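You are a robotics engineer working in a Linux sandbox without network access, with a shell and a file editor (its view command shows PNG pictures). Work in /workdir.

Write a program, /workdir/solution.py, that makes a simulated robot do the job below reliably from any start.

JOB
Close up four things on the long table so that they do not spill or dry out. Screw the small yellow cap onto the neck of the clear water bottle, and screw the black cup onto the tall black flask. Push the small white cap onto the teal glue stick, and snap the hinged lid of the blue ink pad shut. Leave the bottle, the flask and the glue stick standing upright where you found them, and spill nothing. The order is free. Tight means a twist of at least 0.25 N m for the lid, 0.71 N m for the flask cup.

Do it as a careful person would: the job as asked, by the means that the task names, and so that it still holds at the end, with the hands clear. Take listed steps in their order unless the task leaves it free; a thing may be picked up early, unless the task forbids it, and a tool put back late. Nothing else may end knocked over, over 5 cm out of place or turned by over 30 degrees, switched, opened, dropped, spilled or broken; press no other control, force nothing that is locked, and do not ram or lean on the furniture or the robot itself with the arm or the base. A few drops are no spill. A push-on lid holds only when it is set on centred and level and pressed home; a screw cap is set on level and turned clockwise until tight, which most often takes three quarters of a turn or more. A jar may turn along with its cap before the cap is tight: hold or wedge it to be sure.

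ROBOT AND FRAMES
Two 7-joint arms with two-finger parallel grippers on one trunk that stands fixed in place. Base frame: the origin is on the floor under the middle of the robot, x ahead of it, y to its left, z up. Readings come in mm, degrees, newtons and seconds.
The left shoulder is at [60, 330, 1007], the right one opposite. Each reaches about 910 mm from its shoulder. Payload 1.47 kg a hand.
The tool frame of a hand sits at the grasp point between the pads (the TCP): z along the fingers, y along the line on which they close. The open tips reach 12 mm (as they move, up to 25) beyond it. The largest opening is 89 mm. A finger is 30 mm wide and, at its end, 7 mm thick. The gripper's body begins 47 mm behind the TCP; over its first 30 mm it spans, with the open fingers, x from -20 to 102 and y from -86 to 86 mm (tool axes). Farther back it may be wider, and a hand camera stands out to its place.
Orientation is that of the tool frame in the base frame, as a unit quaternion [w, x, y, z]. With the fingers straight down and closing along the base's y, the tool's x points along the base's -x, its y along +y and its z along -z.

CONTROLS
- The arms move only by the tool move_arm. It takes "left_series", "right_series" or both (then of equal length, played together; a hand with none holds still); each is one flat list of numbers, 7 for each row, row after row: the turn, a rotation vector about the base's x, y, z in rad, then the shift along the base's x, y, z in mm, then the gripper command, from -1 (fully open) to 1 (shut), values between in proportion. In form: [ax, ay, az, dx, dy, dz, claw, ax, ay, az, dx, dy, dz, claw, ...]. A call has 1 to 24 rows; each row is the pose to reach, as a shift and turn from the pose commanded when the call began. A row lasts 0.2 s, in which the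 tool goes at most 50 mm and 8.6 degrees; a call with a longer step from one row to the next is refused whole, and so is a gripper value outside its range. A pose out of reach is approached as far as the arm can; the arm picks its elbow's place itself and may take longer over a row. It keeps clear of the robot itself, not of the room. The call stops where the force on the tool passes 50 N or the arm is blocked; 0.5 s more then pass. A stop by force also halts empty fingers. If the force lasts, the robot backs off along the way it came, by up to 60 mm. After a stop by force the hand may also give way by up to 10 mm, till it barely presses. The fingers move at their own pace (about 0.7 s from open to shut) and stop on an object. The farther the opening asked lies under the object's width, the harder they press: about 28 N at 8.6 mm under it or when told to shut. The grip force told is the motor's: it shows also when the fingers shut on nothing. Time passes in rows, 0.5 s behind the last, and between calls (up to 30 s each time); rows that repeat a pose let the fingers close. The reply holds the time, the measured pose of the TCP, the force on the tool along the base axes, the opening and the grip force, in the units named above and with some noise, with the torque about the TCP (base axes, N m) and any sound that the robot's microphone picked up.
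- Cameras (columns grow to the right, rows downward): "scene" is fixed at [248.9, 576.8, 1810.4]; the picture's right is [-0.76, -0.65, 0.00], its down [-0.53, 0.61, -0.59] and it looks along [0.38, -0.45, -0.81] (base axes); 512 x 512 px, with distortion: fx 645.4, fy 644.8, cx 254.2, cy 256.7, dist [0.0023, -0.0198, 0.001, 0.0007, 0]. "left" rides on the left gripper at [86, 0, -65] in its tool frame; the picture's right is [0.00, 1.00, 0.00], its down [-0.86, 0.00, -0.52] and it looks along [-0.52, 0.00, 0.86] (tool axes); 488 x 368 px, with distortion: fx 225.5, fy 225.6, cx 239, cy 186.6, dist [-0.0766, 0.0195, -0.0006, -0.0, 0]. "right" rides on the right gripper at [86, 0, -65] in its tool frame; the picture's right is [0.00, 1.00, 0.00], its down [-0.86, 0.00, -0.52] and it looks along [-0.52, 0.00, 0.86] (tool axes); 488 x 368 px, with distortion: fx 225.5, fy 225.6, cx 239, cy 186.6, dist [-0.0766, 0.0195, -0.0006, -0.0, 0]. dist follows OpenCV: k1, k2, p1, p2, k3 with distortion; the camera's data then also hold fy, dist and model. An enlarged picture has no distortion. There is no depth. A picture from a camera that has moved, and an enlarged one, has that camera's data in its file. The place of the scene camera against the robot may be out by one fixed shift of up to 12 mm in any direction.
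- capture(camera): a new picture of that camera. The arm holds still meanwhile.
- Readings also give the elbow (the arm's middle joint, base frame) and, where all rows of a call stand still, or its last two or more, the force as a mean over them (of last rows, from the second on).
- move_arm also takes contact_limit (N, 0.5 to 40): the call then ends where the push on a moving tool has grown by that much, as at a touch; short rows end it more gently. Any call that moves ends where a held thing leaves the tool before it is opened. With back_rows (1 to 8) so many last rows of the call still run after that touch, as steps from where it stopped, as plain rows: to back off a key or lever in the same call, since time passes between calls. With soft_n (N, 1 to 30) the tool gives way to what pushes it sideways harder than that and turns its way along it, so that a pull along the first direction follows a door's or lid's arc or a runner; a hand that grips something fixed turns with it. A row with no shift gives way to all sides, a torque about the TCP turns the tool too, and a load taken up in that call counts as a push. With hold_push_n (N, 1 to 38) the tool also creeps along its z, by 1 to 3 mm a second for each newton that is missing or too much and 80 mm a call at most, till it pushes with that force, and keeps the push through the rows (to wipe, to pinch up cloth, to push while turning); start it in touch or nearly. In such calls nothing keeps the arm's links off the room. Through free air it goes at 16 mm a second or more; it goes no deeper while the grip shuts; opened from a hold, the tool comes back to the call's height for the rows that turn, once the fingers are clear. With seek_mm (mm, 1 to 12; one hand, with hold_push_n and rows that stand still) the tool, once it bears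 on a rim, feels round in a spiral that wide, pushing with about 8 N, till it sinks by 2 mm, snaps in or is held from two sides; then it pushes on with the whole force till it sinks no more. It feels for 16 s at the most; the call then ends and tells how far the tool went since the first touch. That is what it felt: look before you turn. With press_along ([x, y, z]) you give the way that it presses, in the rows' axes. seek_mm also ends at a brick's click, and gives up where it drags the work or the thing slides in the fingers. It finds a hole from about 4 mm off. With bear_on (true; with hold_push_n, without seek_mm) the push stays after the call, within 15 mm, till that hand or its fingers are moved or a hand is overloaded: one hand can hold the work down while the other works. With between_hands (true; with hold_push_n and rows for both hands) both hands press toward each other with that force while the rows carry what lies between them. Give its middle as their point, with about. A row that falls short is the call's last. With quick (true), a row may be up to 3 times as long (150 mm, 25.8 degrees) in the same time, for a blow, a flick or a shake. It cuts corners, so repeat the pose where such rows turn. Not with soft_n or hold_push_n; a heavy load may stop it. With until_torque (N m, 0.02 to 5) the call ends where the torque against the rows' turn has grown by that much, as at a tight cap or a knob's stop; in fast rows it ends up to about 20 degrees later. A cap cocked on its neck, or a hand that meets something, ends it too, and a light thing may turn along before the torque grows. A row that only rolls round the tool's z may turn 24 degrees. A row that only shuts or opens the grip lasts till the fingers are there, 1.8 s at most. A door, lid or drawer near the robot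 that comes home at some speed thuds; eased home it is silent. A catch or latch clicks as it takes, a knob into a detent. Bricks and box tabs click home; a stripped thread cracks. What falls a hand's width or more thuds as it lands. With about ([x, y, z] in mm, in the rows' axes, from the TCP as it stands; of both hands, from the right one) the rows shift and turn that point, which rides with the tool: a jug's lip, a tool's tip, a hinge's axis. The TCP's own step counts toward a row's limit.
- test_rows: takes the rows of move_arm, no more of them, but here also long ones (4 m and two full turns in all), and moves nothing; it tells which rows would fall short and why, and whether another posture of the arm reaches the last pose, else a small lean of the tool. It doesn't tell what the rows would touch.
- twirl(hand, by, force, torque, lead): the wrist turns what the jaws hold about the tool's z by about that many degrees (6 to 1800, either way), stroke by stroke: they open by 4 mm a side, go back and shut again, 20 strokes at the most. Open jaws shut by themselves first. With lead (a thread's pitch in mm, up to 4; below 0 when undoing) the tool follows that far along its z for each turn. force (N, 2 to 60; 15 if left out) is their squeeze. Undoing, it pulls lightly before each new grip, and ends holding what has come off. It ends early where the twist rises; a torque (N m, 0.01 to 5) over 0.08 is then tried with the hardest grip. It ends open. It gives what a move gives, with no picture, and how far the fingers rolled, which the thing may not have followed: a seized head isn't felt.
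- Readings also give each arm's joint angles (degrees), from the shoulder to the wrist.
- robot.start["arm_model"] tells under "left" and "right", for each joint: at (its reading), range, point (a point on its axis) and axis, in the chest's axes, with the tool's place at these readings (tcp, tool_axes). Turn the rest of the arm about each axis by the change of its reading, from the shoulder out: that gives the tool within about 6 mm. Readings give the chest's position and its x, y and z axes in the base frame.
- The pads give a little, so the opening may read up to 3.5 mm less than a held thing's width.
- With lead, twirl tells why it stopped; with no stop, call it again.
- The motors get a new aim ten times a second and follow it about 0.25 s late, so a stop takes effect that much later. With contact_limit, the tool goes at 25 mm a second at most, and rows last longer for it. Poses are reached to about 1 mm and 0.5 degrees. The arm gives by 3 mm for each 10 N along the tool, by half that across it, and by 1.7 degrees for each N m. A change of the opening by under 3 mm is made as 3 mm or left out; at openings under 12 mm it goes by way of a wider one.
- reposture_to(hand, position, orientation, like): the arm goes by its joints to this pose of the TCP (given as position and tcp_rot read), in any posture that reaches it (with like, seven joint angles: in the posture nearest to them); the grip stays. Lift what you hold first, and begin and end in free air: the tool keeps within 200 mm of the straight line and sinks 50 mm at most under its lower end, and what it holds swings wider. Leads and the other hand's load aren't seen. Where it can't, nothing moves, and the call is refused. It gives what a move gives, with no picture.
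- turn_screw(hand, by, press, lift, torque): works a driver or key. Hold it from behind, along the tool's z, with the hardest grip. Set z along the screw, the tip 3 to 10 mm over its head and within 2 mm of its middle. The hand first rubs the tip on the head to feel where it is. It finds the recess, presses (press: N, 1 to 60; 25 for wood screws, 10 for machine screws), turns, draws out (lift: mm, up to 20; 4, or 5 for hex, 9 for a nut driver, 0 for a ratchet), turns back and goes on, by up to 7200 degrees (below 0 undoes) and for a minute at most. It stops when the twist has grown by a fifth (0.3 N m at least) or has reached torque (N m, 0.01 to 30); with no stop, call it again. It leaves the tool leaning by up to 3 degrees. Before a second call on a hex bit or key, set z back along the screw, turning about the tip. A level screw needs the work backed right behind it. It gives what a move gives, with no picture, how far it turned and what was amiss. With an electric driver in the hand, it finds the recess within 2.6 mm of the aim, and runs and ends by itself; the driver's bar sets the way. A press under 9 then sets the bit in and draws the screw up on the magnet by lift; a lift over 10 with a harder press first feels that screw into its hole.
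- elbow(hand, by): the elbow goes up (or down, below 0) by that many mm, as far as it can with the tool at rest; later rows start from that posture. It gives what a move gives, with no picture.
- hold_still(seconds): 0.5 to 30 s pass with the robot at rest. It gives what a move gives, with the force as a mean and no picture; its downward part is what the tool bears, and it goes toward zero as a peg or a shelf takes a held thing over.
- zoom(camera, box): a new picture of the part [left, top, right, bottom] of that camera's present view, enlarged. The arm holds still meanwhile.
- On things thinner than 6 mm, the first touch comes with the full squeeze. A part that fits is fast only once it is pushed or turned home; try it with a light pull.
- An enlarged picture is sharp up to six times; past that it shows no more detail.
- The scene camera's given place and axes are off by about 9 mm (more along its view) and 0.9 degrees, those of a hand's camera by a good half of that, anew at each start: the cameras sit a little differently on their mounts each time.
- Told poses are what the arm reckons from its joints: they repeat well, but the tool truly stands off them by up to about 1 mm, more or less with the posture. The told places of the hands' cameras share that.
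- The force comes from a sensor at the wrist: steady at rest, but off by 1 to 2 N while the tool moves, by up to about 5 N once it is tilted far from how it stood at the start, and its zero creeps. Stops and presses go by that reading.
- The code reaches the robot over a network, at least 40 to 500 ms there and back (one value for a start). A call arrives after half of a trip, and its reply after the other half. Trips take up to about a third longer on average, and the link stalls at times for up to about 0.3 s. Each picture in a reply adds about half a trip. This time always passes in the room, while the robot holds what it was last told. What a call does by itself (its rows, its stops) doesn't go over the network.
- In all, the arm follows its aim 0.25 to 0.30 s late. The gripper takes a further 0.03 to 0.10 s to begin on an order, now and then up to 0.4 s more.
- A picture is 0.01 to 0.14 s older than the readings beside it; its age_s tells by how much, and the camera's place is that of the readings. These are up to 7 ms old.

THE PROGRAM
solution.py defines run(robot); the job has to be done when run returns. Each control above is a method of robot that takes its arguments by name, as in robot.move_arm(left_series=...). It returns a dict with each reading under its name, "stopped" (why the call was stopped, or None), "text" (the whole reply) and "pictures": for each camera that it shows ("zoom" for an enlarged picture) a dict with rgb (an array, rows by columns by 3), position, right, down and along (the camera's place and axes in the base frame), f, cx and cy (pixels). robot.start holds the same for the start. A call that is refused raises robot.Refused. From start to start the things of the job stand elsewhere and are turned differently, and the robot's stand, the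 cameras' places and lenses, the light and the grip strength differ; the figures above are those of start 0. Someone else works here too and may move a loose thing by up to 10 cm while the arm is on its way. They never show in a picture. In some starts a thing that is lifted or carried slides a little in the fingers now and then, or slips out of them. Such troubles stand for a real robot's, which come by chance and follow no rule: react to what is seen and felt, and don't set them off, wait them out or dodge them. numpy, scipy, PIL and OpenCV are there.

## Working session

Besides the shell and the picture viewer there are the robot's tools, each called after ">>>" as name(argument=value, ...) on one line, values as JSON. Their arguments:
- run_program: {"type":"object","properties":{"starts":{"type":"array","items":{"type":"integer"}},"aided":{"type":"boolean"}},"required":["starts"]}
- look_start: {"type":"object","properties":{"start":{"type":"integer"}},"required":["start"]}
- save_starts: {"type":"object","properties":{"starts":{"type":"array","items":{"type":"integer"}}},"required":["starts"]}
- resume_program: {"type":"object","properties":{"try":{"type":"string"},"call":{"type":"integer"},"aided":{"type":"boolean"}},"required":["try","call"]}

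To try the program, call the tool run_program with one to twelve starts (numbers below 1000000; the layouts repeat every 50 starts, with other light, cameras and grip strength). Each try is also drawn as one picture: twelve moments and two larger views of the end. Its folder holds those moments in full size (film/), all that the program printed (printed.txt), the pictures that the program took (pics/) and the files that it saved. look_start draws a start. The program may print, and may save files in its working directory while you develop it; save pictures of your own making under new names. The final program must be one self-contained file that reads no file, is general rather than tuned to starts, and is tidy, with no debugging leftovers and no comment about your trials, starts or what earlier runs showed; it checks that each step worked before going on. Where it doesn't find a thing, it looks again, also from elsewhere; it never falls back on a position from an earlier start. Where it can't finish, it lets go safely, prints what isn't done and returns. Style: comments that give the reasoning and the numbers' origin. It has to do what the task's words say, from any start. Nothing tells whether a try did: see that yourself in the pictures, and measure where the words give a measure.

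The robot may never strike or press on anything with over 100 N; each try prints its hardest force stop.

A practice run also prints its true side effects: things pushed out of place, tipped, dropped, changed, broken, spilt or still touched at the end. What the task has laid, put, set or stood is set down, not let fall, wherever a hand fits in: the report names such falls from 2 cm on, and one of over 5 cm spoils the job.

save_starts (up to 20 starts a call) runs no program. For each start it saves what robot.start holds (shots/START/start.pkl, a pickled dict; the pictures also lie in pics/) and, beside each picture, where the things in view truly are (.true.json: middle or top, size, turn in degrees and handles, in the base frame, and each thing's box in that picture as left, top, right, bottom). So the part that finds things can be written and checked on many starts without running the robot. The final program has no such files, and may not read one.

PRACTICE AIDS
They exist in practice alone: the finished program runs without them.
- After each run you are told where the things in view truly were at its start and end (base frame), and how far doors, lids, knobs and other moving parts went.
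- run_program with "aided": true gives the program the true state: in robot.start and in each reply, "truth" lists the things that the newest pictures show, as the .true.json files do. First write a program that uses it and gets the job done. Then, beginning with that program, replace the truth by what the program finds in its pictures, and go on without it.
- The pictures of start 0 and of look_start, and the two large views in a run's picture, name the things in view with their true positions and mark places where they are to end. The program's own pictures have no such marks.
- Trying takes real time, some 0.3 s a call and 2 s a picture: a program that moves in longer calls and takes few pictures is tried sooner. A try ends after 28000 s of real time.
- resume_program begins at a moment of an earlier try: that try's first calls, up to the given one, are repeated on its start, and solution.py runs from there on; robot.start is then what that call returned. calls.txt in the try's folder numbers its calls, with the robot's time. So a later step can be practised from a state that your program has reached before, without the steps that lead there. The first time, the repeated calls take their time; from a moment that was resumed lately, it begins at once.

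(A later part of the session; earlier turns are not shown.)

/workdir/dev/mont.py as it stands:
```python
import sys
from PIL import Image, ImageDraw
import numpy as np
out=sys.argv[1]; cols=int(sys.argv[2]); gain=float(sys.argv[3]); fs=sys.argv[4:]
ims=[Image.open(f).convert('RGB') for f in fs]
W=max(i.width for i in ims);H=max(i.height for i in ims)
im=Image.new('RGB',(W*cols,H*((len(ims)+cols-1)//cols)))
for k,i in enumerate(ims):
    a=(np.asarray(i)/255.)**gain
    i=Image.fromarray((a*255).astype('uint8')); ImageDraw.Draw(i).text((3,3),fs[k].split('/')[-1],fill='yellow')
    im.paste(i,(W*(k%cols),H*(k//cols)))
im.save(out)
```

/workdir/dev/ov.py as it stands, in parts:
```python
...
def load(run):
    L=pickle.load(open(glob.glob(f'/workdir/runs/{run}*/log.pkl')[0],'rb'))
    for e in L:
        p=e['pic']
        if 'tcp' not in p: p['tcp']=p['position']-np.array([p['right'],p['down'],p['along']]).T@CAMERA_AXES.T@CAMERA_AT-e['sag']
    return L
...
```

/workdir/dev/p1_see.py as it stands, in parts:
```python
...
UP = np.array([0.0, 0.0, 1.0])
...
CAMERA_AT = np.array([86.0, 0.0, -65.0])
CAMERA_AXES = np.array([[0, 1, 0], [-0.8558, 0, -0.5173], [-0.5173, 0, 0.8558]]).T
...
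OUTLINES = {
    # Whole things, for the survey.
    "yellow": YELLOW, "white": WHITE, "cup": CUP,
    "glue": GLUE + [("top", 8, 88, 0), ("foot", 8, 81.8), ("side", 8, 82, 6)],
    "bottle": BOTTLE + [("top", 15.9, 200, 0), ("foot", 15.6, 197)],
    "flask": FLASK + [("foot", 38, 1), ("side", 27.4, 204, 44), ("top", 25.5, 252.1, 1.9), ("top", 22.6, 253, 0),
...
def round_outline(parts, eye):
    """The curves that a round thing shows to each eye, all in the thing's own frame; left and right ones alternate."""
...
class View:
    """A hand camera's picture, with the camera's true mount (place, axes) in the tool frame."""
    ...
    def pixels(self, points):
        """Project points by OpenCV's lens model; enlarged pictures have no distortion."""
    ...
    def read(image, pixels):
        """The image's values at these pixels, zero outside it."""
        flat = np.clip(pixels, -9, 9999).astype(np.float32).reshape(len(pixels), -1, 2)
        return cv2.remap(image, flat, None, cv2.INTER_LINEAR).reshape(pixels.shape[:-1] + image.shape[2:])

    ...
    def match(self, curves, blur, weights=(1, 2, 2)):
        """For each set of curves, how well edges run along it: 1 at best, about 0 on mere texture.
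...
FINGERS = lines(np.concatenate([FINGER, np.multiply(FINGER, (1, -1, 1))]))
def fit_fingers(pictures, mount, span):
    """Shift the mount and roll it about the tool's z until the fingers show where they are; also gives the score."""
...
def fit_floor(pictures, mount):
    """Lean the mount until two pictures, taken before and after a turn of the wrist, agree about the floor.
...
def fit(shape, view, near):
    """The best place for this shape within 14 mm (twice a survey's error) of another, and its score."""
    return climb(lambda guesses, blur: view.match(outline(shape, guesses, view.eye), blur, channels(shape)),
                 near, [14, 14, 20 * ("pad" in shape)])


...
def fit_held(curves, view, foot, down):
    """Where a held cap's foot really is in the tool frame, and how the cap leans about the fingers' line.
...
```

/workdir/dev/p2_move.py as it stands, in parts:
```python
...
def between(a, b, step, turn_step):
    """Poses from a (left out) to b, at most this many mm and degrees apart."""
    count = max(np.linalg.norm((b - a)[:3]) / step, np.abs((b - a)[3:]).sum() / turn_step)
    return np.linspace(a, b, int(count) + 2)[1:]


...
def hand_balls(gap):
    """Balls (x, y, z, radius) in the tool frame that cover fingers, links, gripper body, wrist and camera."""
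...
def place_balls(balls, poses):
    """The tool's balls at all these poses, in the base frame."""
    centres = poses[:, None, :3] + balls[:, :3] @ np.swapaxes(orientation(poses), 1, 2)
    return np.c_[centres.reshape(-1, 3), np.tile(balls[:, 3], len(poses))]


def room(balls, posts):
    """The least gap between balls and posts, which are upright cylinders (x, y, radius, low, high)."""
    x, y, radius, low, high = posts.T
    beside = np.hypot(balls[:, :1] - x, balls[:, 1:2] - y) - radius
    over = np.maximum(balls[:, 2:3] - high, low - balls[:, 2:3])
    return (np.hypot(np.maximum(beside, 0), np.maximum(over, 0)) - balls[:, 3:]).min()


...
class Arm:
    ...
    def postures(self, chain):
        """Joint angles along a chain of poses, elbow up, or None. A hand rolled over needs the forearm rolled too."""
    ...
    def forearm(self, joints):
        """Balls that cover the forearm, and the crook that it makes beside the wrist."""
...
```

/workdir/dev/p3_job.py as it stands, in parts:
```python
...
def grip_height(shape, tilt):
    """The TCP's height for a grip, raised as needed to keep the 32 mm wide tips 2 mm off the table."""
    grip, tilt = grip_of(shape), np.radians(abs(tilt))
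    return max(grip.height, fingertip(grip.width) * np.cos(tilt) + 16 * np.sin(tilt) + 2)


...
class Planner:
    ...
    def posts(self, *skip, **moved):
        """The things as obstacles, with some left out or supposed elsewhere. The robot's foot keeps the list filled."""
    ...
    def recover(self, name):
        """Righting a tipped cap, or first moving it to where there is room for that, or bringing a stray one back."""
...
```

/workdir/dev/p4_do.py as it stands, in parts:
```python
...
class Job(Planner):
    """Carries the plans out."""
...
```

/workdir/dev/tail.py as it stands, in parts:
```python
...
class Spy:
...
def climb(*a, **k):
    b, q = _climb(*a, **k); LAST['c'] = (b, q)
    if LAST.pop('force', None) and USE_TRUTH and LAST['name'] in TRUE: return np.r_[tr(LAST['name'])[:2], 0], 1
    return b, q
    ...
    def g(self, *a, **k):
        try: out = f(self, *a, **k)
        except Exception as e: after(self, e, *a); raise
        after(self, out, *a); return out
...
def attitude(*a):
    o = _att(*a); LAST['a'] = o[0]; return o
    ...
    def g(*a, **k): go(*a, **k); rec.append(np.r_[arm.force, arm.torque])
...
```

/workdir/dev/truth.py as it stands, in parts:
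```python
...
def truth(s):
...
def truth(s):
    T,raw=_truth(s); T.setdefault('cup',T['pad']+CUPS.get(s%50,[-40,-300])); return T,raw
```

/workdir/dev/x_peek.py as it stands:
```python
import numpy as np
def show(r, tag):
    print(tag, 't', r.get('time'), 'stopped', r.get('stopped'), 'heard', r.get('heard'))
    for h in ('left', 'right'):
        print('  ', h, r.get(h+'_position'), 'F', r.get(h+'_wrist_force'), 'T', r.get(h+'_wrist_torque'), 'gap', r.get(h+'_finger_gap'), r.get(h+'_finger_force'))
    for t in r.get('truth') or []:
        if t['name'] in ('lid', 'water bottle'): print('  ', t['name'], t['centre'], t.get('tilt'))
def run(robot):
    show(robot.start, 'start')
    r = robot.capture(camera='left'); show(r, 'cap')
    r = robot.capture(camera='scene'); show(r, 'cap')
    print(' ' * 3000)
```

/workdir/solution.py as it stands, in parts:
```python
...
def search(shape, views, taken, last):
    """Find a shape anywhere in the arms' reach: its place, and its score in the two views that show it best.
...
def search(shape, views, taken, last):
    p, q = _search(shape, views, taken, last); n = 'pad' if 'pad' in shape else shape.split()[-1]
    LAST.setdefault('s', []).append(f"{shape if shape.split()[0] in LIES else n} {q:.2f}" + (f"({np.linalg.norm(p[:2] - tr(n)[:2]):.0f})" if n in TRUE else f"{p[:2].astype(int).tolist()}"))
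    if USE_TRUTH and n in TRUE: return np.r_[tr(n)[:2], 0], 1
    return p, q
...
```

>>> run_program(starts=[78], aided=true)

```text
start 78: the program ran to its end; ended at 274 s after 152 calls; force stops 0; side effects: water was pushed out of place; water is still touched; picture: runs/035_start78/film.png
truly, at the start (base frame, mm): water bottle middle [796.0, 245.0, 826.0], turned 119.0 degrees; vacuum flask middle [701.0, -384.0, 846.0], turned 39.0 degrees; glue stick middle [687.0, 90.0, 764.0], turned -32.0 degrees; ink pad lid middle [667.0, -10.0, 764.0], turned to 100.0 degrees (shut 0.0, open 174.0)
truly, at the end (base frame, mm): water bottle middle [582.0, 119.0, 827.0], turned 119.0 degrees; vacuum flask middle [701.0, -384.0, 846.0], turned 39.0 degrees; glue stick middle [687.0, 90.0, 764.0], turned -31.0 degrees; ink pad lid middle [621.0, -11.0, 734.0], turned to -0.0 degrees (shut 0.0, open 174.0); lid middle [582.0, 119.0, 930.0], turned -88.0 degrees; glue stick cap middle [687.0, 90.0, 803.0], turned -97.0 degrees; ink pad middle [621.0, -11.0, 725.0], turned -90.0 degrees; card disc middle [967.0, 132.0, 723.0], turned -92.0 degrees; card disc middle [982.0, 187.0, 722.0], turned 109.0 degrees; card disc middle [993.0, 107.0, 721.0], turned 92.0 degrees; card disc middle [980.0, 238.0, 721.0], turned 78.0 degrees
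truly, parts that move: ink pad lid turns from 0 (shut) to 174 (open) degrees: 100 at the start, -0 to 100 on the way, -0 at the end; kitchen scale tare button slides from 0 (shut) to 2 (open) mm: -0 at the start, -0 to -0 on the way, -0 at the end
```

```bash
cd /workdir && sed -n 259,275p runs/034_start78/calls.txt | tr '\n' ';'; cp dev/x_peek.py solution.py; tail -32 runs/035_start78/printed.txt | cut -c1-200 | head -24
```

```text
259 456.3 s zoom;260 456.7 s zoom;261 459.6 s move_arm;262 461.2 s move_arm;263 462.5 s move_arm;264 463.8 s move_arm;265 466.1 s move_arm;266 467.6 s move_arm;267 470.9 s move_arm;268 476.0 s move_arm;269 478.1 s move_arm;270 479.3 s hold_still;271 480.4 s hold_still;272 481.5 s hold_still;273 483.2 s move_arm;274 484.9 s move_arm;275 486.8 s move_arm;  #129 in_hand yellow q0.69 foot[-0.5, -0.0, 26.7] d[-0.2, 0.2, 0.4, -1.3] ([0.1, 0.4, 21.1], 0)
feel_in [581.6, 119.2, 964.6, -82.0, 0.0, 0.0] foot [-0.7, 0.2, 27.1] true bottle [582.0, 119.0, 827.0]
   #130 at[581.3, 119.6, 975.2] F[0.1, 0.0, 0.1] T[0.01, 0.03, -0.01] gap 31.2 None None
   #131 at[582.3, 118.9, 964.9] F[0.5, 0.1, 0.1] T[-0.02, 0.08, -0.01] gap 31.2 None None
   #132 at[581.2, 119.4, 965.0] F[0.3, 0.1, 0.4] T[-0.01, 0.05, -0.02] gap 31.2 None None
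   #133 at[581.1, 119.4, 963.9] F[0.4, 0.1, 0.2] T[-0.01, 0.06, 0.0] gap 31.2 None None
   #134 at[582.0, 119.3, 953.9] F[0.3, 0.6, 0.3] T[0.11, -0.13, -0.02] gap 31.2 stopped in row 7 (left hand): the force on the tool changed by as much as was asked; the commanded pose now lies on the 
  #134 touch True at[582.0, 119.3, 953.9] F[0.3, 0.6, 0.3]
   #135 at[581.7, 118.9, 953.6] F[0.0, 0.0, 0.4] T[0.0, 0.0, -0.01] gap 55.2 None None
   #136 at[581.5, 119.5, 953.4] F[0.2, -0.2, 0.1] T[0.04, 0.04, 0.0] gap 55.2 None None
   #137 at[581.7, 120.2, 953.5] F[0.2, 0.1, 0.1] T[-0.01, 0.02, -0.01] gap 55.2 None None
   #138 at[581.7, 120.3, 953.4] F[0.3, -0.2, 0.2] T[0.02, 0.05, -0.01] gap 55.2 None None
   #142 at[581.6, 120.1, 953.4] F[0.4, -0.1, 0.2] T[0.0, 0.03, -0.01] gap 31.6 None None
  #142 grip yellow gap 31.6 f26.9 F[0.4, -0.1, 0.2]
   #143 at[582.4, 120.0, 952.1] F[-0.4, 0.5, 5.8] T[0.29, 0.17, 0.03] gap 31.6 None None
  #143 stroke 120->120 push5 z952.1 T0.03 F[-0.4, 0.5, 5.8] j7 42
   #144 at[581.8, 118.9, 950.4] F[-0.7, -0.1, 4.9] T[-0.09, -0.07, 0.02] gap 31.6 None None
  #144 stroke 120->120 push5 z950.4 T0.02 F[-0.7, -0.1, 4.9] j7 -74
   #145 at[582.2, 118.7, 950.4] F[-0.1, 0.5, 0.2] T[-0.1, -0.09, -0.19] gap 31.6 stopped in row 4 (left hand): the torque grew by the amount asked; the commanded pose is now the measured one None
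  #145 stroke 85->10 push5 z950.4 T-0.19 F[-0.1, 0.5, 0.2] j7 -84
   #146 at[582.3, 118.7, 950.3] F[-0.8, 0.8, 4.8] T[-0.05, 0.06, 0.29] gap 31.6 None None
  #146 stroke 8->7 push5 z950.3 T0.29 F[-0.8, 0.8, 4.8] j7 -90
   #147 at[582.8, 118.6, 950.6] F[-0.9, 0.4, 4.5] T[-0.12, -0.14, 0.33] gap 31.6 None None
  #147 stroke 4->3 push5 z950.6 T0.33 F[-0.9, 0.4, 4.5] j7 -93
```

>>> resume_program(try="034_start78", call=263, aided=true)

```text
start 78: the program ran to its end; ended at 463 s after 2 calls; force stops 0; side effects: water was pushed out of place; water is still touched; water/cap is still touched; picture: runs/036_start78/film.png
truly, at the start (base frame, mm): water bottle middle [796.0, 245.0, 826.0], turned 119.0 degrees; vacuum flask middle [701.0, -384.0, 846.0], turned 39.0 degrees; glue stick middle [687.0, 90.0, 764.0], turned -32.0 degrees; ink pad lid middle [667.0, -10.0, 764.0], turned to 100.0 degrees (shut 0.0, open 174.0)
truly, at the end (base frame, mm): water bottle middle [581.0, 120.0, 826.0], turned 115.0 degrees; vacuum flask middle [701.0, -384.0, 846.0], turned 39.0 degrees; glue stick middle [687.0, 90.0, 764.0], turned -32.0 degrees; ink pad lid middle [621.0, -11.0, 734.0], turned to -0.0 degrees (shut 0.0, open 174.0); lid middle [582.0, 107.0, 953.0], turned 98.0 degrees; glue stick cap middle [687.0, 90.0, 803.0], turned -157.0 degrees; ink pad middle [621.0, -11.0, 725.0], turned -90.0 degrees; card disc middle [967.0, 132.0, 723.0], turned -92.0 degrees; card disc middle [982.0, 187.0, 722.0], turned 109.0 degrees; card disc middle [993.0, 107.0, 721.0], turned 92.0 degrees; card disc middle [980.0, 238.0, 721.0], turned 78.0 degrees
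truly, parts that move: ink pad lid turns from 0 (shut) to 174 (open) degrees: 100 at the start, -0 to 100 on the way, -0 at the end; kitchen scale tare button slides from 0 (shut) to 2 (open) mm: -0 at the start, -0 to -0 on the way, -0 at the end
```

```bash
cd /workdir && cat runs/036_start78/printed.txt | cut -c1-220 | head -20; ls runs/036_start78/pics; python - <<'E'
import json
for f in ('301_zoom','302_zoom'): print(open(f'/workdir/runs/034_start78/pics/{f}.json').read()[:400])
E
```

```text
start t 462.5 stopped None heard None
   left [582.6, 106.4, 961.8] F [0.0, 0.6, -0.1] T [-0.08, 0.0, 0.0] gap 31.2 27.1
   right [578.6, 117.3, 841.3] F [-0.4, 0.5, 3.8] T [-0.07, 0.03, -0.02] gap 63.6 27.0
   water bottle [581.0, 120.0, 826.0] 0
   lid [582.0, 107.0, 953.0] 10
cap t None stopped None heard None
   left None F None T None gap None None
   right None F None T None gap None None
   water bottle [581.0, 120.0, 826.0] 0
   lid [582.0, 107.0, 953.0] 10
cap t None stopped None heard None
   left None F None T None gap None None
   right None F None T None gap None None
   water bottle [581.0, 120.0, 826.0] 0
   lid [582.0, 107.0, 953.0] 10
                                                                                                                                                                                                                            
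307_left.json
307_left.png
308_scene.json
308_scene.png
{"position": [581.4, 95.9, 1059.1], "right": [-0.9911, -0.1331, -0.0001], "down": [-0.114, 0.8482, 0.5173], "along": [-0.0688, 0.5126, -0.8558], "f": 700.1, "cx": 235.8, "cy": 497.2, "age_s": 0.016}
{"position": [581.4, 95.9, 1059.1], "right": [-0.9912, -0.1331, -0.0001], "down": [-0.1139, 0.8482, 0.5173], "along": [-0.0688, 0.5127, -0.8558], "f": 863.3, "cx": 234.0, "cy": 0.9, "age_s": 0.039}
```

```bash
cd /workdir && cat > dev/t_78.py <<'E'
import sys,json,pickle; sys.path.insert(0,'dev')
exec(''.join(open(f'dev/{p}.py').read() for p in ('p1_see','p2_move','p3_job','p4_do')))
from PIL import Image
def pic(d,n):
    p=json.load(open(f'{d}/pics/{n}.json')); p['rgb']=np.array(Image.open(f'{d}/pics/{n}.png').convert('RGB'))
    told=np.array([p['right'],p['down'],p['along']]).T; tool=Rotation.from_matrix(told@CAMERA_AXES.T).as_matrix()
    p['tcp']=np.array(p['position'])-tool@CAMERA_AT; return p
def cal(d,a,b):
    ps=[pic(d,a),pic(d,b)]; rough,_=fit_fingers(ps,(CAMERA_AT,CAMERA_AXES),[15,12,18,1.5]); return fit_fingers(ps,fit_floor(ps,rough),[3,3,3,.5])
if __name__=='__main__':
    d='runs/034_start78'; m,q=cal(d,'000_left','002_left'); print(m[0]-CAMERA_AT,q)
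    v=View(pic(d,'301_zoom'),m); print(v.tcp, fit('bottle top',v,np.array([581,120,0.])))
    v=View(pic(d,'290_zoom'),m); print(v.tcp)
    import itertools
    for x,y in [(530,380)]:
        pass
    v=View(pic(d,'302_zoom'),m); upright=np.diag([1,-1,-1.])
    for foot in ([0,0,26.8],[-.5,0,26.7],[.5,0,27],[-1,0,26.5]):
        foot=np.array(foot,float)
        curves=round_outline(OUTLINES['yellow'],((m[0]-foot)@upright)[None])@upright.T
        print(foot,fit_held(curves,v,foot,-upright[:,2]))
    pickle.dump(m,open('dev/m78.pkl','wb'))
E
python dev/t_78.py
```

```text
[-2.02006047 -0.85591179  0.88284693] 0.5717014
[569.95720591 181.13197885 994.09559827] (array([579.6914803 , 120.33679464,   0.        ]), np.float32(0.75729686))
[538.29511307 434.78881165 816.30419662]
[ 0.   0.  26.8] (array([-4.67945892, -0.28064289, 21.77113155]), np.float64(-8.897887998978293))
[-0.5  0.  26.7] (array([-7.03961279,  0.23647668, 24.95054018]), np.float64(-8.171401578166744))
[ 0.5  0.  27. ] (array([-6.77756833, -0.61139694, 23.48864607]), np.float64(-13.267057179979886))
[-1.   0.  26.5] (array([-4.51945715, -0.38168405, 23.21882982]), np.float64(-1.943492380885801))
```

>>> resume_program(try="034_start78", call=252, aided=true)

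```text
start 78: the program ran to its end; ended at 444 s after 2 calls; force stops 0; side effects: water was pushed out of place; water is still touched; water/cap is still touched; picture: runs/037_start78/film.png
truly, at the start (base frame, mm): water bottle middle [796.0, 245.0, 826.0], turned 119.0 degrees; vacuum flask middle [701.0, -384.0, 846.0], turned 39.0 degrees; glue stick middle [687.0, 90.0, 764.0], turned -32.0 degrees; ink pad lid middle [667.0, -10.0, 764.0], turned to 100.0 degrees (shut 0.0, open 174.0)
truly, at the end (base frame, mm): water bottle middle [581.0, 120.0, 827.0], turned 115.0 degrees; vacuum flask middle [701.0, -384.0, 846.0], turned 39.0 degrees; glue stick middle [687.0, 90.0, 764.0], turned -32.0 degrees; ink pad lid middle [621.0, -11.0, 734.0], turned to -0.0 degrees (shut 0.0, open 174.0); lid middle [541.0, 433.0, 727.0], turned -176.0 degrees; glue stick cap middle [687.0, 90.0, 803.0], turned -157.0 degrees; ink pad middle [621.0, -11.0, 725.0], turned -90.0 degrees; card disc middle [967.0, 132.0, 723.0], turned -92.0 degrees; card disc middle [982.0, 187.0, 722.0], turned 109.0 degrees; card disc middle [993.0, 107.0, 721.0], turned 92.0 degrees; card disc middle [980.0, 238.0, 721.0], turned 78.0 degrees; kitchen scale middle [650.0, 865.0, 729.0], turned -90.0 degrees
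truly, parts that move: ink pad lid turns from 0 (shut) to 174 (open) degrees: 100 at the start, -0 to 100 on the way, -0 at the end; kitchen scale tare button slides from 0 (shut) to 2 (open) mm: -0 at the start, -0 to -0 on the way, -0 at the end
```

>>> resume_program(try="034_start78", call=255, aided=true)

```text
start 78: the program ran to its end; ended at 448 s after 2 calls; force stops 0; side effects: water was pushed out of place; water is still touched; water/cap is still touched; picture: runs/038_start78/film.png
truly, at the start (base frame, mm): water bottle middle [796.0, 245.0, 826.0], turned 119.0 degrees; vacuum flask middle [701.0, -384.0, 846.0], turned 39.0 degrees; glue stick middle [687.0, 90.0, 764.0], turned -32.0 degrees; ink pad lid middle [667.0, -10.0, 764.0], turned to 100.0 degrees (shut 0.0, open 174.0)
truly, at the end (base frame, mm): water bottle middle [581.0, 120.0, 826.0], turned 115.0 degrees; vacuum flask middle [701.0, -384.0, 846.0], turned 39.0 degrees; glue stick middle [687.0, 90.0, 764.0], turned -32.0 degrees; ink pad lid middle [621.0, -11.0, 734.0], turned to -0.0 degrees (shut 0.0, open 174.0); lid middle [541.0, 433.0, 742.0], turned -176.0 degrees; glue stick cap middle [687.0, 90.0, 803.0], turned -157.0 degrees; ink pad middle [621.0, -11.0, 725.0], turned -90.0 degrees; card disc middle [967.0, 132.0, 723.0], turned -92.0 degrees; card disc middle [982.0, 187.0, 722.0], turned 109.0 degrees; card disc middle [993.0, 107.0, 721.0], turned 92.0 degrees; card disc middle [980.0, 238.0, 721.0], turned 78.0 degrees; kitchen scale middle [650.0, 865.0, 729.0], turned -90.0 degrees
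truly, parts that move: ink pad lid turns from 0 (shut) to 174 (open) degrees: 100 at the start, -0 to 100 on the way, -0 at the end
```

>>> resume_program(try="034_start78", call=258, aided=true)

```text
start 78: the program ran to its end; ended at 457 s after 2 calls; force stops 0; side effects: water was pushed out of place; water is still touched; water/cap is still touched; picture: runs/039_start78/film.png
truly, at the start (base frame, mm): water bottle middle [796.0, 245.0, 826.0], turned 119.0 degrees; vacuum flask middle [701.0, -384.0, 846.0], turned 39.0 degrees; glue stick middle [687.0, 90.0, 764.0], turned -32.0 degrees; ink pad lid middle [667.0, -10.0, 764.0], turned to 100.0 degrees (shut 0.0, open 174.0)
truly, at the end (base frame, mm): water bottle middle [581.0, 120.0, 826.0], turned 115.0 degrees; vacuum flask middle [701.0, -384.0, 846.0], turned 39.0 degrees; glue stick middle [687.0, 90.0, 764.0], turned -32.0 degrees; ink pad lid middle [621.0, -11.0, 734.0], turned to -0.0 degrees (shut 0.0, open 174.0); lid middle [571.0, 180.0, 975.0], turned 93.0 degrees; glue stick cap middle [687.0, 90.0, 803.0], turned -157.0 degrees; ink pad middle [621.0, -11.0, 725.0], turned -90.0 degrees; card disc middle [967.0, 132.0, 723.0], turned -92.0 degrees; card disc middle [982.0, 187.0, 722.0], turned 109.0 degrees; card disc middle [993.0, 107.0, 721.0], turned 92.0 degrees; card disc middle [980.0, 238.0, 721.0], turned 78.0 degrees
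truly, parts that move: ink pad lid turns from 0 (shut) to 174 (open) degrees: 100 at the start, -0 to 100 on the way, -0 at the end
```

```bash
cd /workdir; for r in 037 038 039; do head -5 runs/${r}_start78/printed.txt | cut -c1-200; done
```

```text
start t 443.9 stopped None heard None
   left [540.8, 433.0, 747.7] F [-0.2, 0.2, 0.1] T [-0.03, -0.03, 0.0] gap 31.6 27.1
   right [578.5, 117.3, 841.3] F [-0.5, 0.4, 3.0] T [0.01, -0.02, -0.01] gap 63.6 27.0
   water bottle [581.0, 120.0, 826.0] 0
   lid [541.0, 433.0, 727.0] 1
start t 447.7 stopped None heard None
   left [540.5, 432.8, 762.4] F [0.0, 0.0, 0.0] T [0.0, 0.0, -0.02] gap 31.6 27.1
   right [578.5, 117.3, 841.3] F [-0.5, 0.1, 3.7] T [-0.07, 0.05, 0.02] gap 63.6 27.0
   water bottle [581.0, 120.0, 826.0] 0
   lid [541.0, 433.0, 742.0] 0
start t 456.1 stopped None heard None
   left [571.3, 181.2, 995.2] F [0.0, 0.4, -0.2] T [-0.07, 0.01, -0.01] gap 31.2 27.1
   right [578.6, 117.3, 841.3] F [-0.6, 0.4, 3.3] T [-0.02, 0.0, -0.04] gap 63.6 27.0
   water bottle [581.0, 120.0, 826.0] 0
   lid [571.0, 180.0, 975.0] 1
```

```bash
cd /workdir && ls runs/035_start78/pics/*zoom.png | tail -4; ls runs/039_start78/pics runs/036_start78/pics; python dev/mont.py dev/m.png 4 0.8 $(ls runs/035_start78/pics/*zoom.png | tail -1) runs/034_start78/pics/302_zoom.png runs/039_start78/pics/*left.png runs/036_start78/pics/*left.png
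```

```text
runs/035_start78/pics/136_zoom.png
runs/035_start78/pics/145_zoom.png
runs/035_start78/pics/157_zoom.png
runs/035_start78/pics/158_zoom.png
runs/036_start78/pics:
307_left.json
307_left.png
308_scene.json
308_scene.png

runs/039_start78/pics:
304_left.json
304_left.png
305_scene.json
305_scene.png
```

View /workdir/dev/m.png

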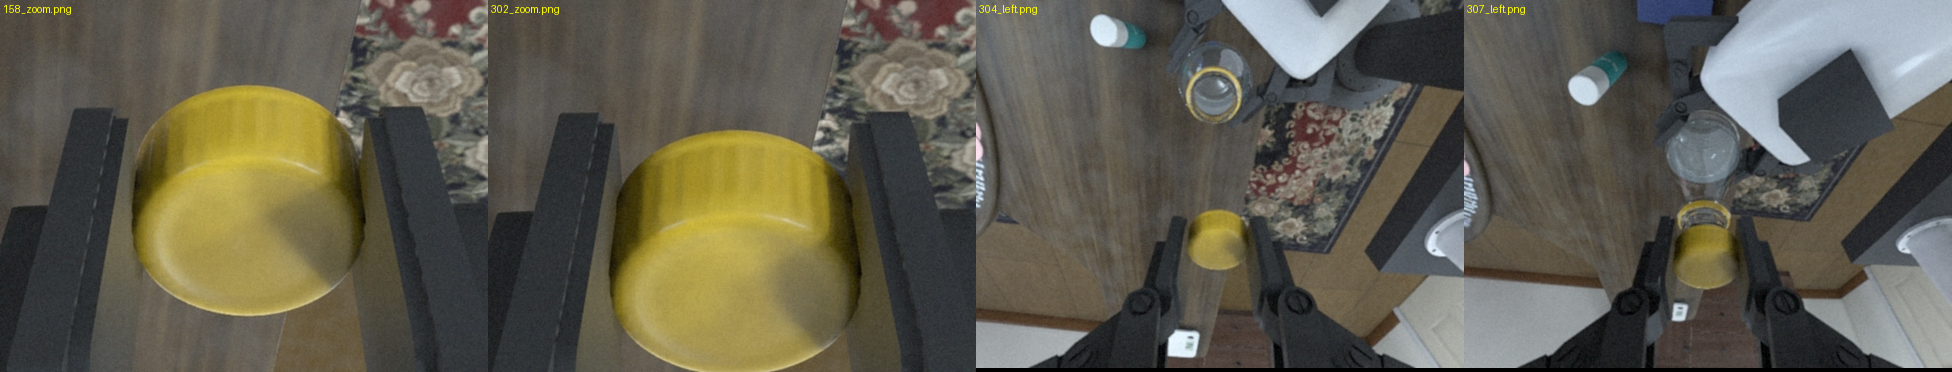

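```bash
cd /workdir && cp dev/sol_034.py solution.py; grep -h "in_hand" runs/0[12]*/printed.txt runs/03*/printed.txt | python -c "
import sys,re,ast
import numpy as np
n=0
for l in sys.stdin:
    m=re.search(r'in_hand (\w+) q(\S+) foot(\[.*?\]) d(\[.*?\]) \((\[.*?\]), (\S+)\)',l)
    if not m: continue
    n+=1
    foot,d,t=(np.array(ast.literal_eval(m.group(i))) for i in (3,4,5))
    h={'yellow':6.2,'white':14,'cup':32.5}[m.group(1)]
    e=t-foot; r=abs(np.hypot(e[0],e[2])-h)
    if r>2.2 or abs(d[:3]).max()>2.5: print(m.group(1),m.group(2),foot,d,t,m.group(6))
print(n)
"; cat dev/x_slip.py | head -40; ls -d runs/* | awk -F'[/_]' '{print $2}' | uniq -c | tr '\n' ' '
```

```text
cup 0.27 [-28.7  -0.   46.6] [-5.2  0.  -0.5 -4.3] [-11.5   0.9  18. ] 0
cup 0.29 [-28.7  -0.   46.6] [-4.6  0.  -0.1 -3.4] [-11.2   1.6  18.1] 0
66
import numpy as np
OPENING = 28.5
def run(robot):
    claw = 1 - 2 * OPENING / 88.7
    def mv(d, n):
        rows = [[0, 0, 0, *(np.array(d) * k / n), claw] for k in list(range(1, n + 1)) + [n, n]]
        r = robot.move_arm(left_series=[float(v) for row in rows for v in row])
        print(round(r['time'], 1), r['left_position'], r['left_finger_gap'], r['left_finger_force'], r['stopped'], r.get('heard'))
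        return r['stopped']
    mv([0, 0, 0], 1)
    for d, n in (([0, 0, 12], 4), ([0, 0, 58], 3), ([0, 0, 178], 8), ([-45, -280, 0], 12)):
        if mv(d, n): break
    for k in range(4):
        r = robot.capture(camera='left' if k % 2 else 'scene'); robot.hold_still(seconds=0.5)
        print([(t['centre'], t.get('tilt')) for t in r.get('truth', []) if t['name'] == 'lid'])
    print(' ' * 3000)
      1 002       1 005       1 006       1 007       1 008       1 009       1 010       1 011       1 012       1 013       1 014       1 015       1 016       2 017       2 018       1 019       3 020       1 021       8 022       8 023       1 024       1 025       2 026       2 027       1 028       4 029       4 031       2 032      10 033      12 034       1 035       1 036       1 037       1 038       1 039 
```

```bash
cd /workdir && P=runs/034_start78/pics; python dev/mont.py dev/m.png 4 0.8 $P/596_right.png $P/614_zoom.png $P/629_right.png $P/647_zoom.png $P/666_right.png $P/678_zoom.png $P/695_zoom.png $P/713_right.png $P/731_zoom.png $P/741_right.png $P/759_zoom.png $P/784_zoom.png
```

```text
(no output)
```

View /workdir/dev/m.png

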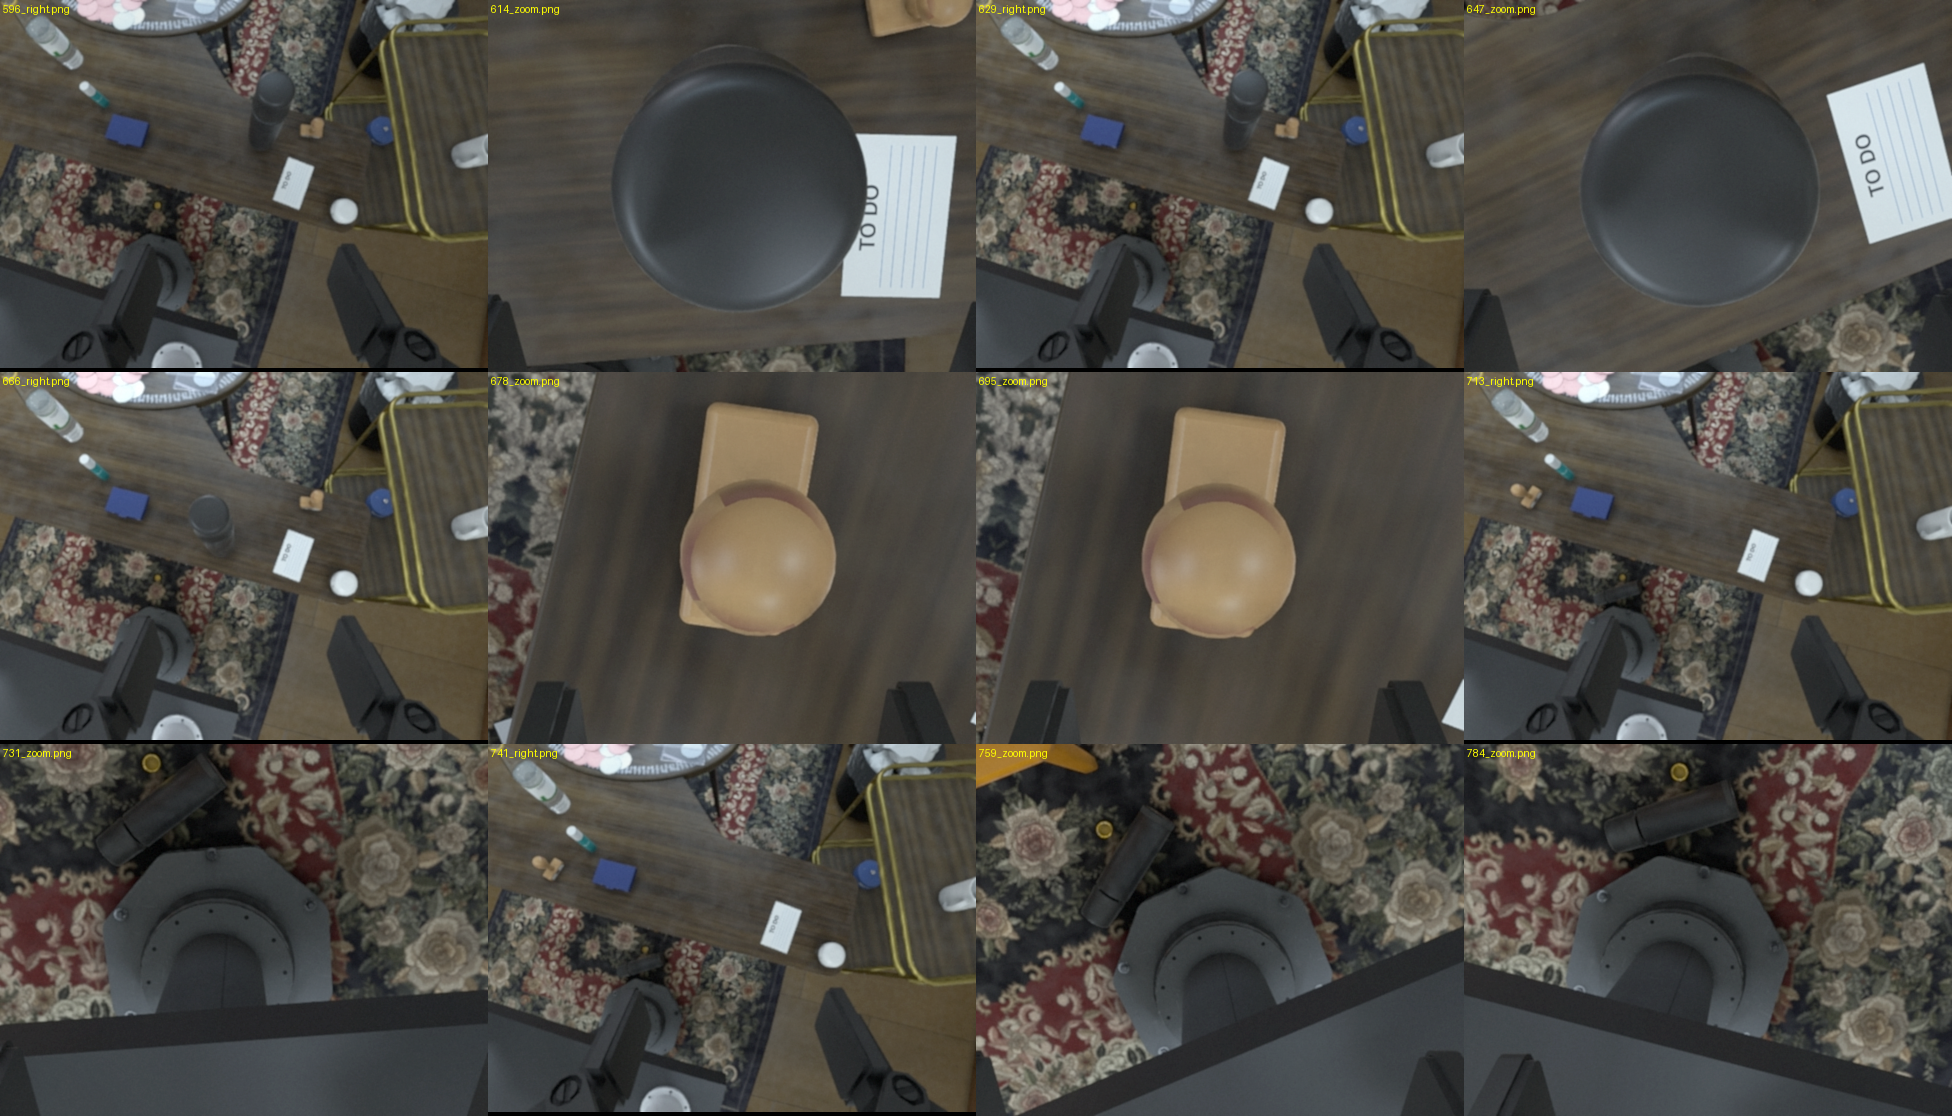

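```bash
cd /workdir && cat > dev/t_78b.py <<'E'
exec(open('dev/t_78.py').read().split("if __name__")[0])
import types
d='runs/034_start78'; ml=pickle.load(open('dev/m78.pkl','rb')); mr,_=cal(d,'000_right','005_right')
V=[View(pic(d,n),ml if 'left' in n else mr) for n in ('683_left','684_right','686_left','689_right')]
for s in ('capped flask','bottle','capped glue','shut pad','upturned yellow','standing yellow','lying yellow'):
    print(s,search(s,V,[(np.array([796,245,0.]),40)] if 'yellow' in s else [],None))
z=pic(d,'695_zoom'); v=View(z,mr); print('look',v.tcp, Rotation.from_matrix(v.tool*(1,-1,-1)).as_euler('ZYZ',degrees=True))
st=pickle.load(open('shots/28/start.pkl','rb')); P=Job(types.SimpleNamespace(start=st))
from truth import truth
T,_=truth(28); P.found={k:np.r_[v,0] for k,v in T.items()}; P.capped={'pad','glue','flask'}; P.shut=set(P.capped)
P.place={k:P.found[k] for k in ('pad','glue','bottle')}; P.place['flask']=search('capped flask',V,[],None)[0]
P.place['yellow']=search('upturned yellow',V,[(np.array([796,245,0.]),40)],None)[0]; P.lie['yellow']='upturned yellow'; P.home['flask']=P.found['flask']
p=P.recover('yellow'); print(np.round(p.chain)); a=p.arm
poses=np.concatenate([between(x,y,30,20) for x,y in zip(p.chain,p.chain[1:])]); J=a.postures([p.chain[0],*poses])
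print([round(room(a.forearm(q),P.posts('yellow'))) for q in J]); print([round(room(place_balls(hand_balls(55),x[None]),P.posts('yellow'))) for x in poses])
E
python dev/t_78b.py
```

```text
capped flask (array([ 580., -300.,    0.]), np.float32(0.4165939))
bottle (array([796., 240.,   0.]), np.float32(0.34511718))
capped glue (array([686.,  90.,   0.]), np.float32(0.59215546))
shut pad (array([618., -10.,   0.]), np.float32(0.7172716))
upturned yellow (array([ 754., -500.,    0.]), np.float32(0.18906638))
standing yellow (array([ 756., -502.,    0.]), np.float32(0.19601645))
lying yellow (array([ 904., -314.,   30.]), np.float32(0.16976419))
look [ 743.11134999 -480.40152323  816.97885286] [106.16656153  20.02758789 179.57707374]
[[ 719. -475. 1090.  -54.   20.    0.]
 [ 739. -479.  817.  -54.   20.    0.]
 [ 753. -499.  751.  -54.   20.    0.]
 [ 753. -499.  866.  -54.   20.    0.]
 [ 598.  220.  866.    6.   20.    0.]
 [ 598.  220.  751.    6.   20.    0.]
 [ 575.  218.  817.    6.   20.    0.]
 [ 527.  167. 1090.    6.   20.    0.]]
[273, 247, 221, 196, 170, 146, 122, 99, 78, 59, 44, 42, 38, 37, 45, 59, 71, 88, 72, 58, 50, 46, 46, 46, 47, 48, 53, 63, 76, 85, 96, 111, 128, 147, 168, 189, 206, 225, 244, 264, 272, 272, 275, 249, 224, 200, 177, 199, 221, 243, 268, 294, 320, 338, 348, 359, 371, 384, 396, 405]
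[160, 139, 120, 104, 92, 85, 84, 86, 88, 78, 77, 80, 87, 89, 97, 109, 113, 88, 64, 43, 25, 12, 9, 13, 14, 23, 33, 47, 67, 89, 103, 101, 89, 66, 47, 37, 41, 49, 51, 65, 86, 100, 96, 87, 86, 86, 94, 102, 112, 118, 124, 136, 152, 171, 192, 214, 238, 256, 274]
```

```bash
cd /workdir && grep -h "examine" runs/02[4-9]*/printed.txt runs/03*/printed.txt | sed -E 's/.*-> (\w+) (\w+) .* q([0-9.]+) .*/\2 \3/' | sort | awk '{a[$1]=a[$1]" "$2} END{for(k in a)print k,a[k]}'; echo; grep -h -A1 -B3 " press " runs/029*/printed.txt runs/031*/printed.txt | grep -i "heard\| press " | cut -c1-170 | head -24
cat > dev/t_hue.py <<'E'
exec(open('dev/t_78.py').read().split("if __name__")[0])
import glob,os
from truth import truth
M=(CAMERA_AT,CAMERA_AXES)
def gb(v,p,r=9):
    px=v.pixels(np.array(p,float)[None])[0].astype(int); rgb=cv2.GaussianBlur(v.picture['rgb'].astype(np.float32),(0,0),.7)
    if not(r<px[0]<488-r and r<px[1]<368-r): return None
    s=rgb/(rgb.sum(2,keepdims=True)+15); d=(s[...,1]-s[...,2])[px[1]-r:px[1]+r,px[0]-r:px[0]+r]
    return np.sort(d.ravel())[-20]
C,S=[],[]
for d in sorted(glob.glob('runs/03[234]_*')+glob.glob('runs/02[2-9]_*')):
    s=int(d.split('start')[1]); T,_=truth(s%50)
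    for h in ('left','right'):
        fs=sorted(glob.glob(f'{d}/pics/*_{h}.png'),key=lambda p:int(os.path.basename(p).split('_')[0]))
        if len(fs)<3: continue
        v=View(pic(d,os.path.basename(fs[2])[:-4]),M)
        if h=='left': C.append(gb(v,[*T['yellow'],730]))
        else: S.append(gb(v,[T['pad'][0]+134,T['pad'][1]-490,750],14))
print('cap',np.sort([c for c in C if c is not None]).round(2)); print('stamp',np.sort([c for c in S if c is not None]).round(2))
d='runs/034_start78'; ml=pickle.load(open('dev/m78.pkl','rb')); mr,_=cal(d,'000_right','005_right')
V=[View(pic(d,n),ml if 'left' in n else mr) for n in ('712_left','713_right','715_left','718_right','721_left','724_right')]
print(search('capped flask',V,[],np.array([580,-300,0.])))
for n in ('678_zoom','695_zoom'): print(attitude('yellow',View(pic(d,n),mr),np.array([754,-500,0.])))
E
python dev/t_hue.py
```

```text
yellow  0.68 0.80 0.80 0.80 0.81 0.81 0.81 0.82 0.82 0.82 0.82 0.82 0.83 0.83 0.83 0.83 0.83 0.83 0.83 0.84 0.84 0.86 0.86 0.86 0.86 0.86 0.87 0.87
white  0.70 0.70 0.74 0.77 0.78 0.79 0.79 0.79 0.79 0.79 0.80 0.80 0.80 0.81 0.82 0.82 0.82 0.83 0.93 0.94 0.96
cup  0.38 0.44 0.44 0.44 0.47 0.47 0.48 0.50 0.50 0.52 0.54 0.54 0.56 0.57 0.60

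  #22 move_arm stopped=stopped in row 10 (left hand): the force on the tool changed by as much as was asked; the commanded pose now lies on the row's line, as far along a
  #29 press 762.3224980430865 at[642.7, -6.7, 762.5] F[0.3, -0.2, 4.1]
  #64 move_arm stopped=None heard=snap
  #65 press 821.560735156578 at[774.9, -103.9, 821.6] F[1.8, 0.3, 2.6]
  #31 move_arm stopped=None heard=snap
  #32 press 820.9911797357511 at[589.3, 279.3, 821.3] F[1.1, -0.4, 3.1]
  #56 move_arm stopped=None heard=thud
  #62 press 760.733800648601 at[641.9, -12.1, 761.4] F[1.4, -0.9, 4.2]
  #22 move_arm stopped=None heard=thud
  #30 press 754.6493886704561 at[593.0, -107.4, 755.2] F[0.8, -1.0, 5.2]
  #109 move_arm stopped=None heard=snap
  #110 press 820.5677644363744 at[753.2, 224.5, 821.0] F[0.5, -0.3, 4.4]
  #22 move_arm stopped=stopped in row 10 (right hand): the force on the tool changed by as much as was asked; the commanded pose now lies on the row's line, as far along 
  #29 press 762.9837815194605 at[642.2, -64.5, 763.4] F[0.5, -0.1, 3.1]
  #60 move_arm stopped=None heard=snap
  #61 press 821.4541171481724 at[760.0, 27.3, 821.5] F[0.9, 0.4, 2.9]
  #105 move_arm stopped=stopped in row 10 (left hand): the force on the tool changed by as much as was asked; the commanded pose now lies on the row's line, as far along 
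  #112 press 762.5 at[588.2, -7.8, 763.1] F[0.6, -0.7, 2.9]
  #161 move_arm stopped=None heard=snap
  #162 press 822.0 at[765.9, -55.0, 822.0] F[0.4, -0.4, 4.6]
  #66 move_arm stopped=stopped in row 8 (right hand): the force on the tool changed by as much as was asked; the commanded pose now lies on the row's line, as far along a
  #72 press 759.9 at[546.9, -67.9, 760.5] F[-0.1, 0.1, 0.2]
  #312 move_arm stopped=None heard=snap
  #313 press 822.0 at[680.7, -115.9, 822.1] F[-0.1, -1.2, 2.6]
cap [0.25 0.25 0.25 0.26 0.26 0.26 0.26 0.26 0.26 0.26 0.26 0.26 0.26 0.26
 0.26 0.26 0.26 0.27 0.27 0.27 0.27 0.27 0.27 0.27 0.27 0.27 0.27 0.27
 0.27 0.27 0.27 0.27 0.27 0.27 0.27 0.27 0.27 0.27 0.27 0.28 0.28 0.28
 0.28 0.28 0.28 0.28 0.28 0.28]
stamp [0.03 0.05 0.05 0.05 0.06 0.08 0.08 0.09 0.09 0.09 0.09 0.09 0.09 0.09
 0.09 0.09 0.1  0.1  0.1  0.1  0.1  0.1  0.1  0.1  0.1  0.11 0.11 0.11
 0.11 0.11 0.11 0.11 0.11 0.11 0.11 0.11 0.11 0.11 0.11 0.12 0.12 0.12
 0.13 0.13 0.13 0.13 0.14 0.16]
(array([306., -66.,   0.]), np.float32(0.15425584))
(np.float64(0.2904537618160248), 'upturned yellow', array([ 750.78016988, -504.45680928,    0.        ]))
(np.float64(0.2981519401073456), 'upturned yellow', array([ 753.6855707 , -504.15163447,    0.        ]))
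```

```bash
cd /workdir && mkdir -p dev/bak3 && cp dev/p?_*.py dev/bak3/ && cat > dev/t_heldset.py <<'E'
exec(open('dev/t_78.py').read().split("if __name__")[0])
import glob,os
out=[]
for d in sorted(glob.glob('runs/03[234]_*')):
    fs=sorted((os.path.basename(p)[:-4] for p in glob.glob(f'{d}/pics/*.png')),key=lambda p:int(p.split('_')[0]))
    M={h:cal(d,'000_'+h,[f for f in fs if h in f][1])[0] for h in ('left','right')}
    for a,b in zip(fs,fs[1:]):
        if 'zoom' in a and 'zoom' in b and int(b.split('_')[0])==int(a.split('_')[0])+1 and int(a.split('_')[0])<600:
            p=pic(d,b)
            if abs(p['cy'])>130: continue
            z=p['tcp'][2]; n='white' if z<930 else 'yellow' if z<1030 else 'cup'
            tool=View(p,(CAMERA_AT,CAMERA_AXES)).tool; tilt=np.degrees(np.arccos(min(1,-tool[2,2])))
            foot=-grip_height(n,round(tilt))*UP@tool*(1,0,1); upright=tool.T
            best=None
            for h,m in M.items():
                v=View(p,m); c=round_outline(OUTLINES[n],((m[0]-foot)@upright)[None])@upright.T
                q=climb(lambda g,bl:v.match(v.tcp+(FINGERS*0+FINGERS)[None][:0].sum()+((foot+c)+g[:,None,None])@v.tool.T,bl),np.zeros(3),[1,.7,1],500)[1]
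                if best is None or q>best[0]: best=q,h,m
            # the hand: by side of the previous survey is unknown, so take the nearer shoulder's mount when clear
            out.append(dict(d=d,f=b,n=n,pic=p,foot=foot,upright=upright,mount=best[2],q=best[0],tilt=tilt))
            print(d[9:],b,n,round(tilt),best[1],round(best[0],2),end=' | ')
pickle.dump(out,open('dev/held.pkl','wb'))
E
timeout 570 python dev/t_heldset.py
```

```text
start61 035_zoom white 0 left 0.5 | start61 157_zoom yellow 0 left 0.67 | start61 276_zoom cup 32 right 0.5 | start61 332_zoom cup 32 right 0.51 | start62 036_zoom white 0 left 0.42 | start62 133_zoom yellow 0 left 0.71 | start62 265_zoom cup 0 right 0.43 | start63 077_zoom white 20 left 0.51 | start63 136_zoom white 20 left 0.48 | start63 229_zoom yellow 0 left 0.69 | start63 328_zoom cup 0 right 0.48 | start64 162_zoom yellow 0 left 0.66 | start64 287_zoom cup 0 right 0.52 | start65 074_zoom white 20 right 0.53 | start65 158_zoom yellow 0 left 0.72 | start65 284_zoom cup 0 right 0.41 | start65 339_zoom cup 0 right 0.14 | start66 072_zoom white 20 left 0.5 | start66 158_zoom yellow 0 left 0.71 | start66 255_zoom cup 0 right 0.55 | start67 073_zoom white 20 left 0.47 | start67 167_zoom yellow 0 left 0.7 | start67 296_zoom cup 0 right 0.5 | start68 074_zoom white 20 left 0.48 | start68 163_zoom yellow 0 left 0.59 | start68 284_zoom cup 0 right 0.44 | start69 072_zoom white 20 right 0.5 | start69 177_zoom yellow 0 left 0.67 | start69 296_zoom cup 0 right 0.53 | start70 035_zoom white 20 left 0.5 | start70 174_zoom yellow 0 left 0.63 | start70 309_zoom cup 0 right 0.44 | start71 081_zoom yellow 0 left 0.68 | start71 149_zoom cup 18 right 0.45 | start71 220_zoom white 20 right 0.52 | start71 278_zoom white 20 right 0.43 | start72 072_zoom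 white 20 right 0.52 | start72 164_zoom yellow 0 left 0.71 | start72 265_zoom cup 32 right 0.49 | start73 079_zoom yellow 0 left 0.69 | start73 237_zoom white 20 right 0.49 | start73 285_zoom cup 0 right 0.46 | start74 035_zoom white 0 left 0.43 | start74 118_zoom yellow 0 left 0.7 | start74 183_zoom cup 0 right 0.48 | start75 036_zoom white 0 left 0.5 | start75 128_zoom yellow 0 left 0.7 | start75 237_zoom cup 0 right 0.49 | start76 072_zoom white 0 left 0.48 | start76 179_zoom yellow 0 left 0.7 | start76 301_zoom cup 0 right 0.48 | start77 037_zoom white 0 left 0.46 | start77 202_zoom yellow 0 left 0.65 | start77 346_zoom cup 32 right 0.46 | start78 161_zoom white 0 left 0.46 | start78 302_zoom yellow 0 right 0.32 | start78 478_zoom cup 0 right 0.38 | start79 074_zoom white 20 right 0.48 | start79 157_zoom yellow 0 left 0.67 | start79 304_zoom cup 0 right 0.44 | start80 074_zoom white 0 right 0.19 | start80 137_zoom white 0 right 0.2 | start80 241_zoom yellow 0 left 0.17 | start80 297_zoom yellow 0 left 0.17 | start80 439_zoom cup 0 right 0.22 | start81 035_zoom white 1 left 0.47 | start81 155_zoom yellow 0 left 0.67 | start81 284_zoom cup 0 right 0.47 | start82 090_zoom white 20 right 0.51 | start82 220_zoom yellow 0 left 0.71 | start82 334_zoom cup 0 right 0.48 | start83 206_zoom yellow 0 left 0.69 | start83 359_zoom cup 18 right 0.47 | start84 036_zoom white 0 left 0.42 | start84 233_zoom yellow 0 left 0.71 | start84 363_zoom cup 0 right 0.52 | 
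```

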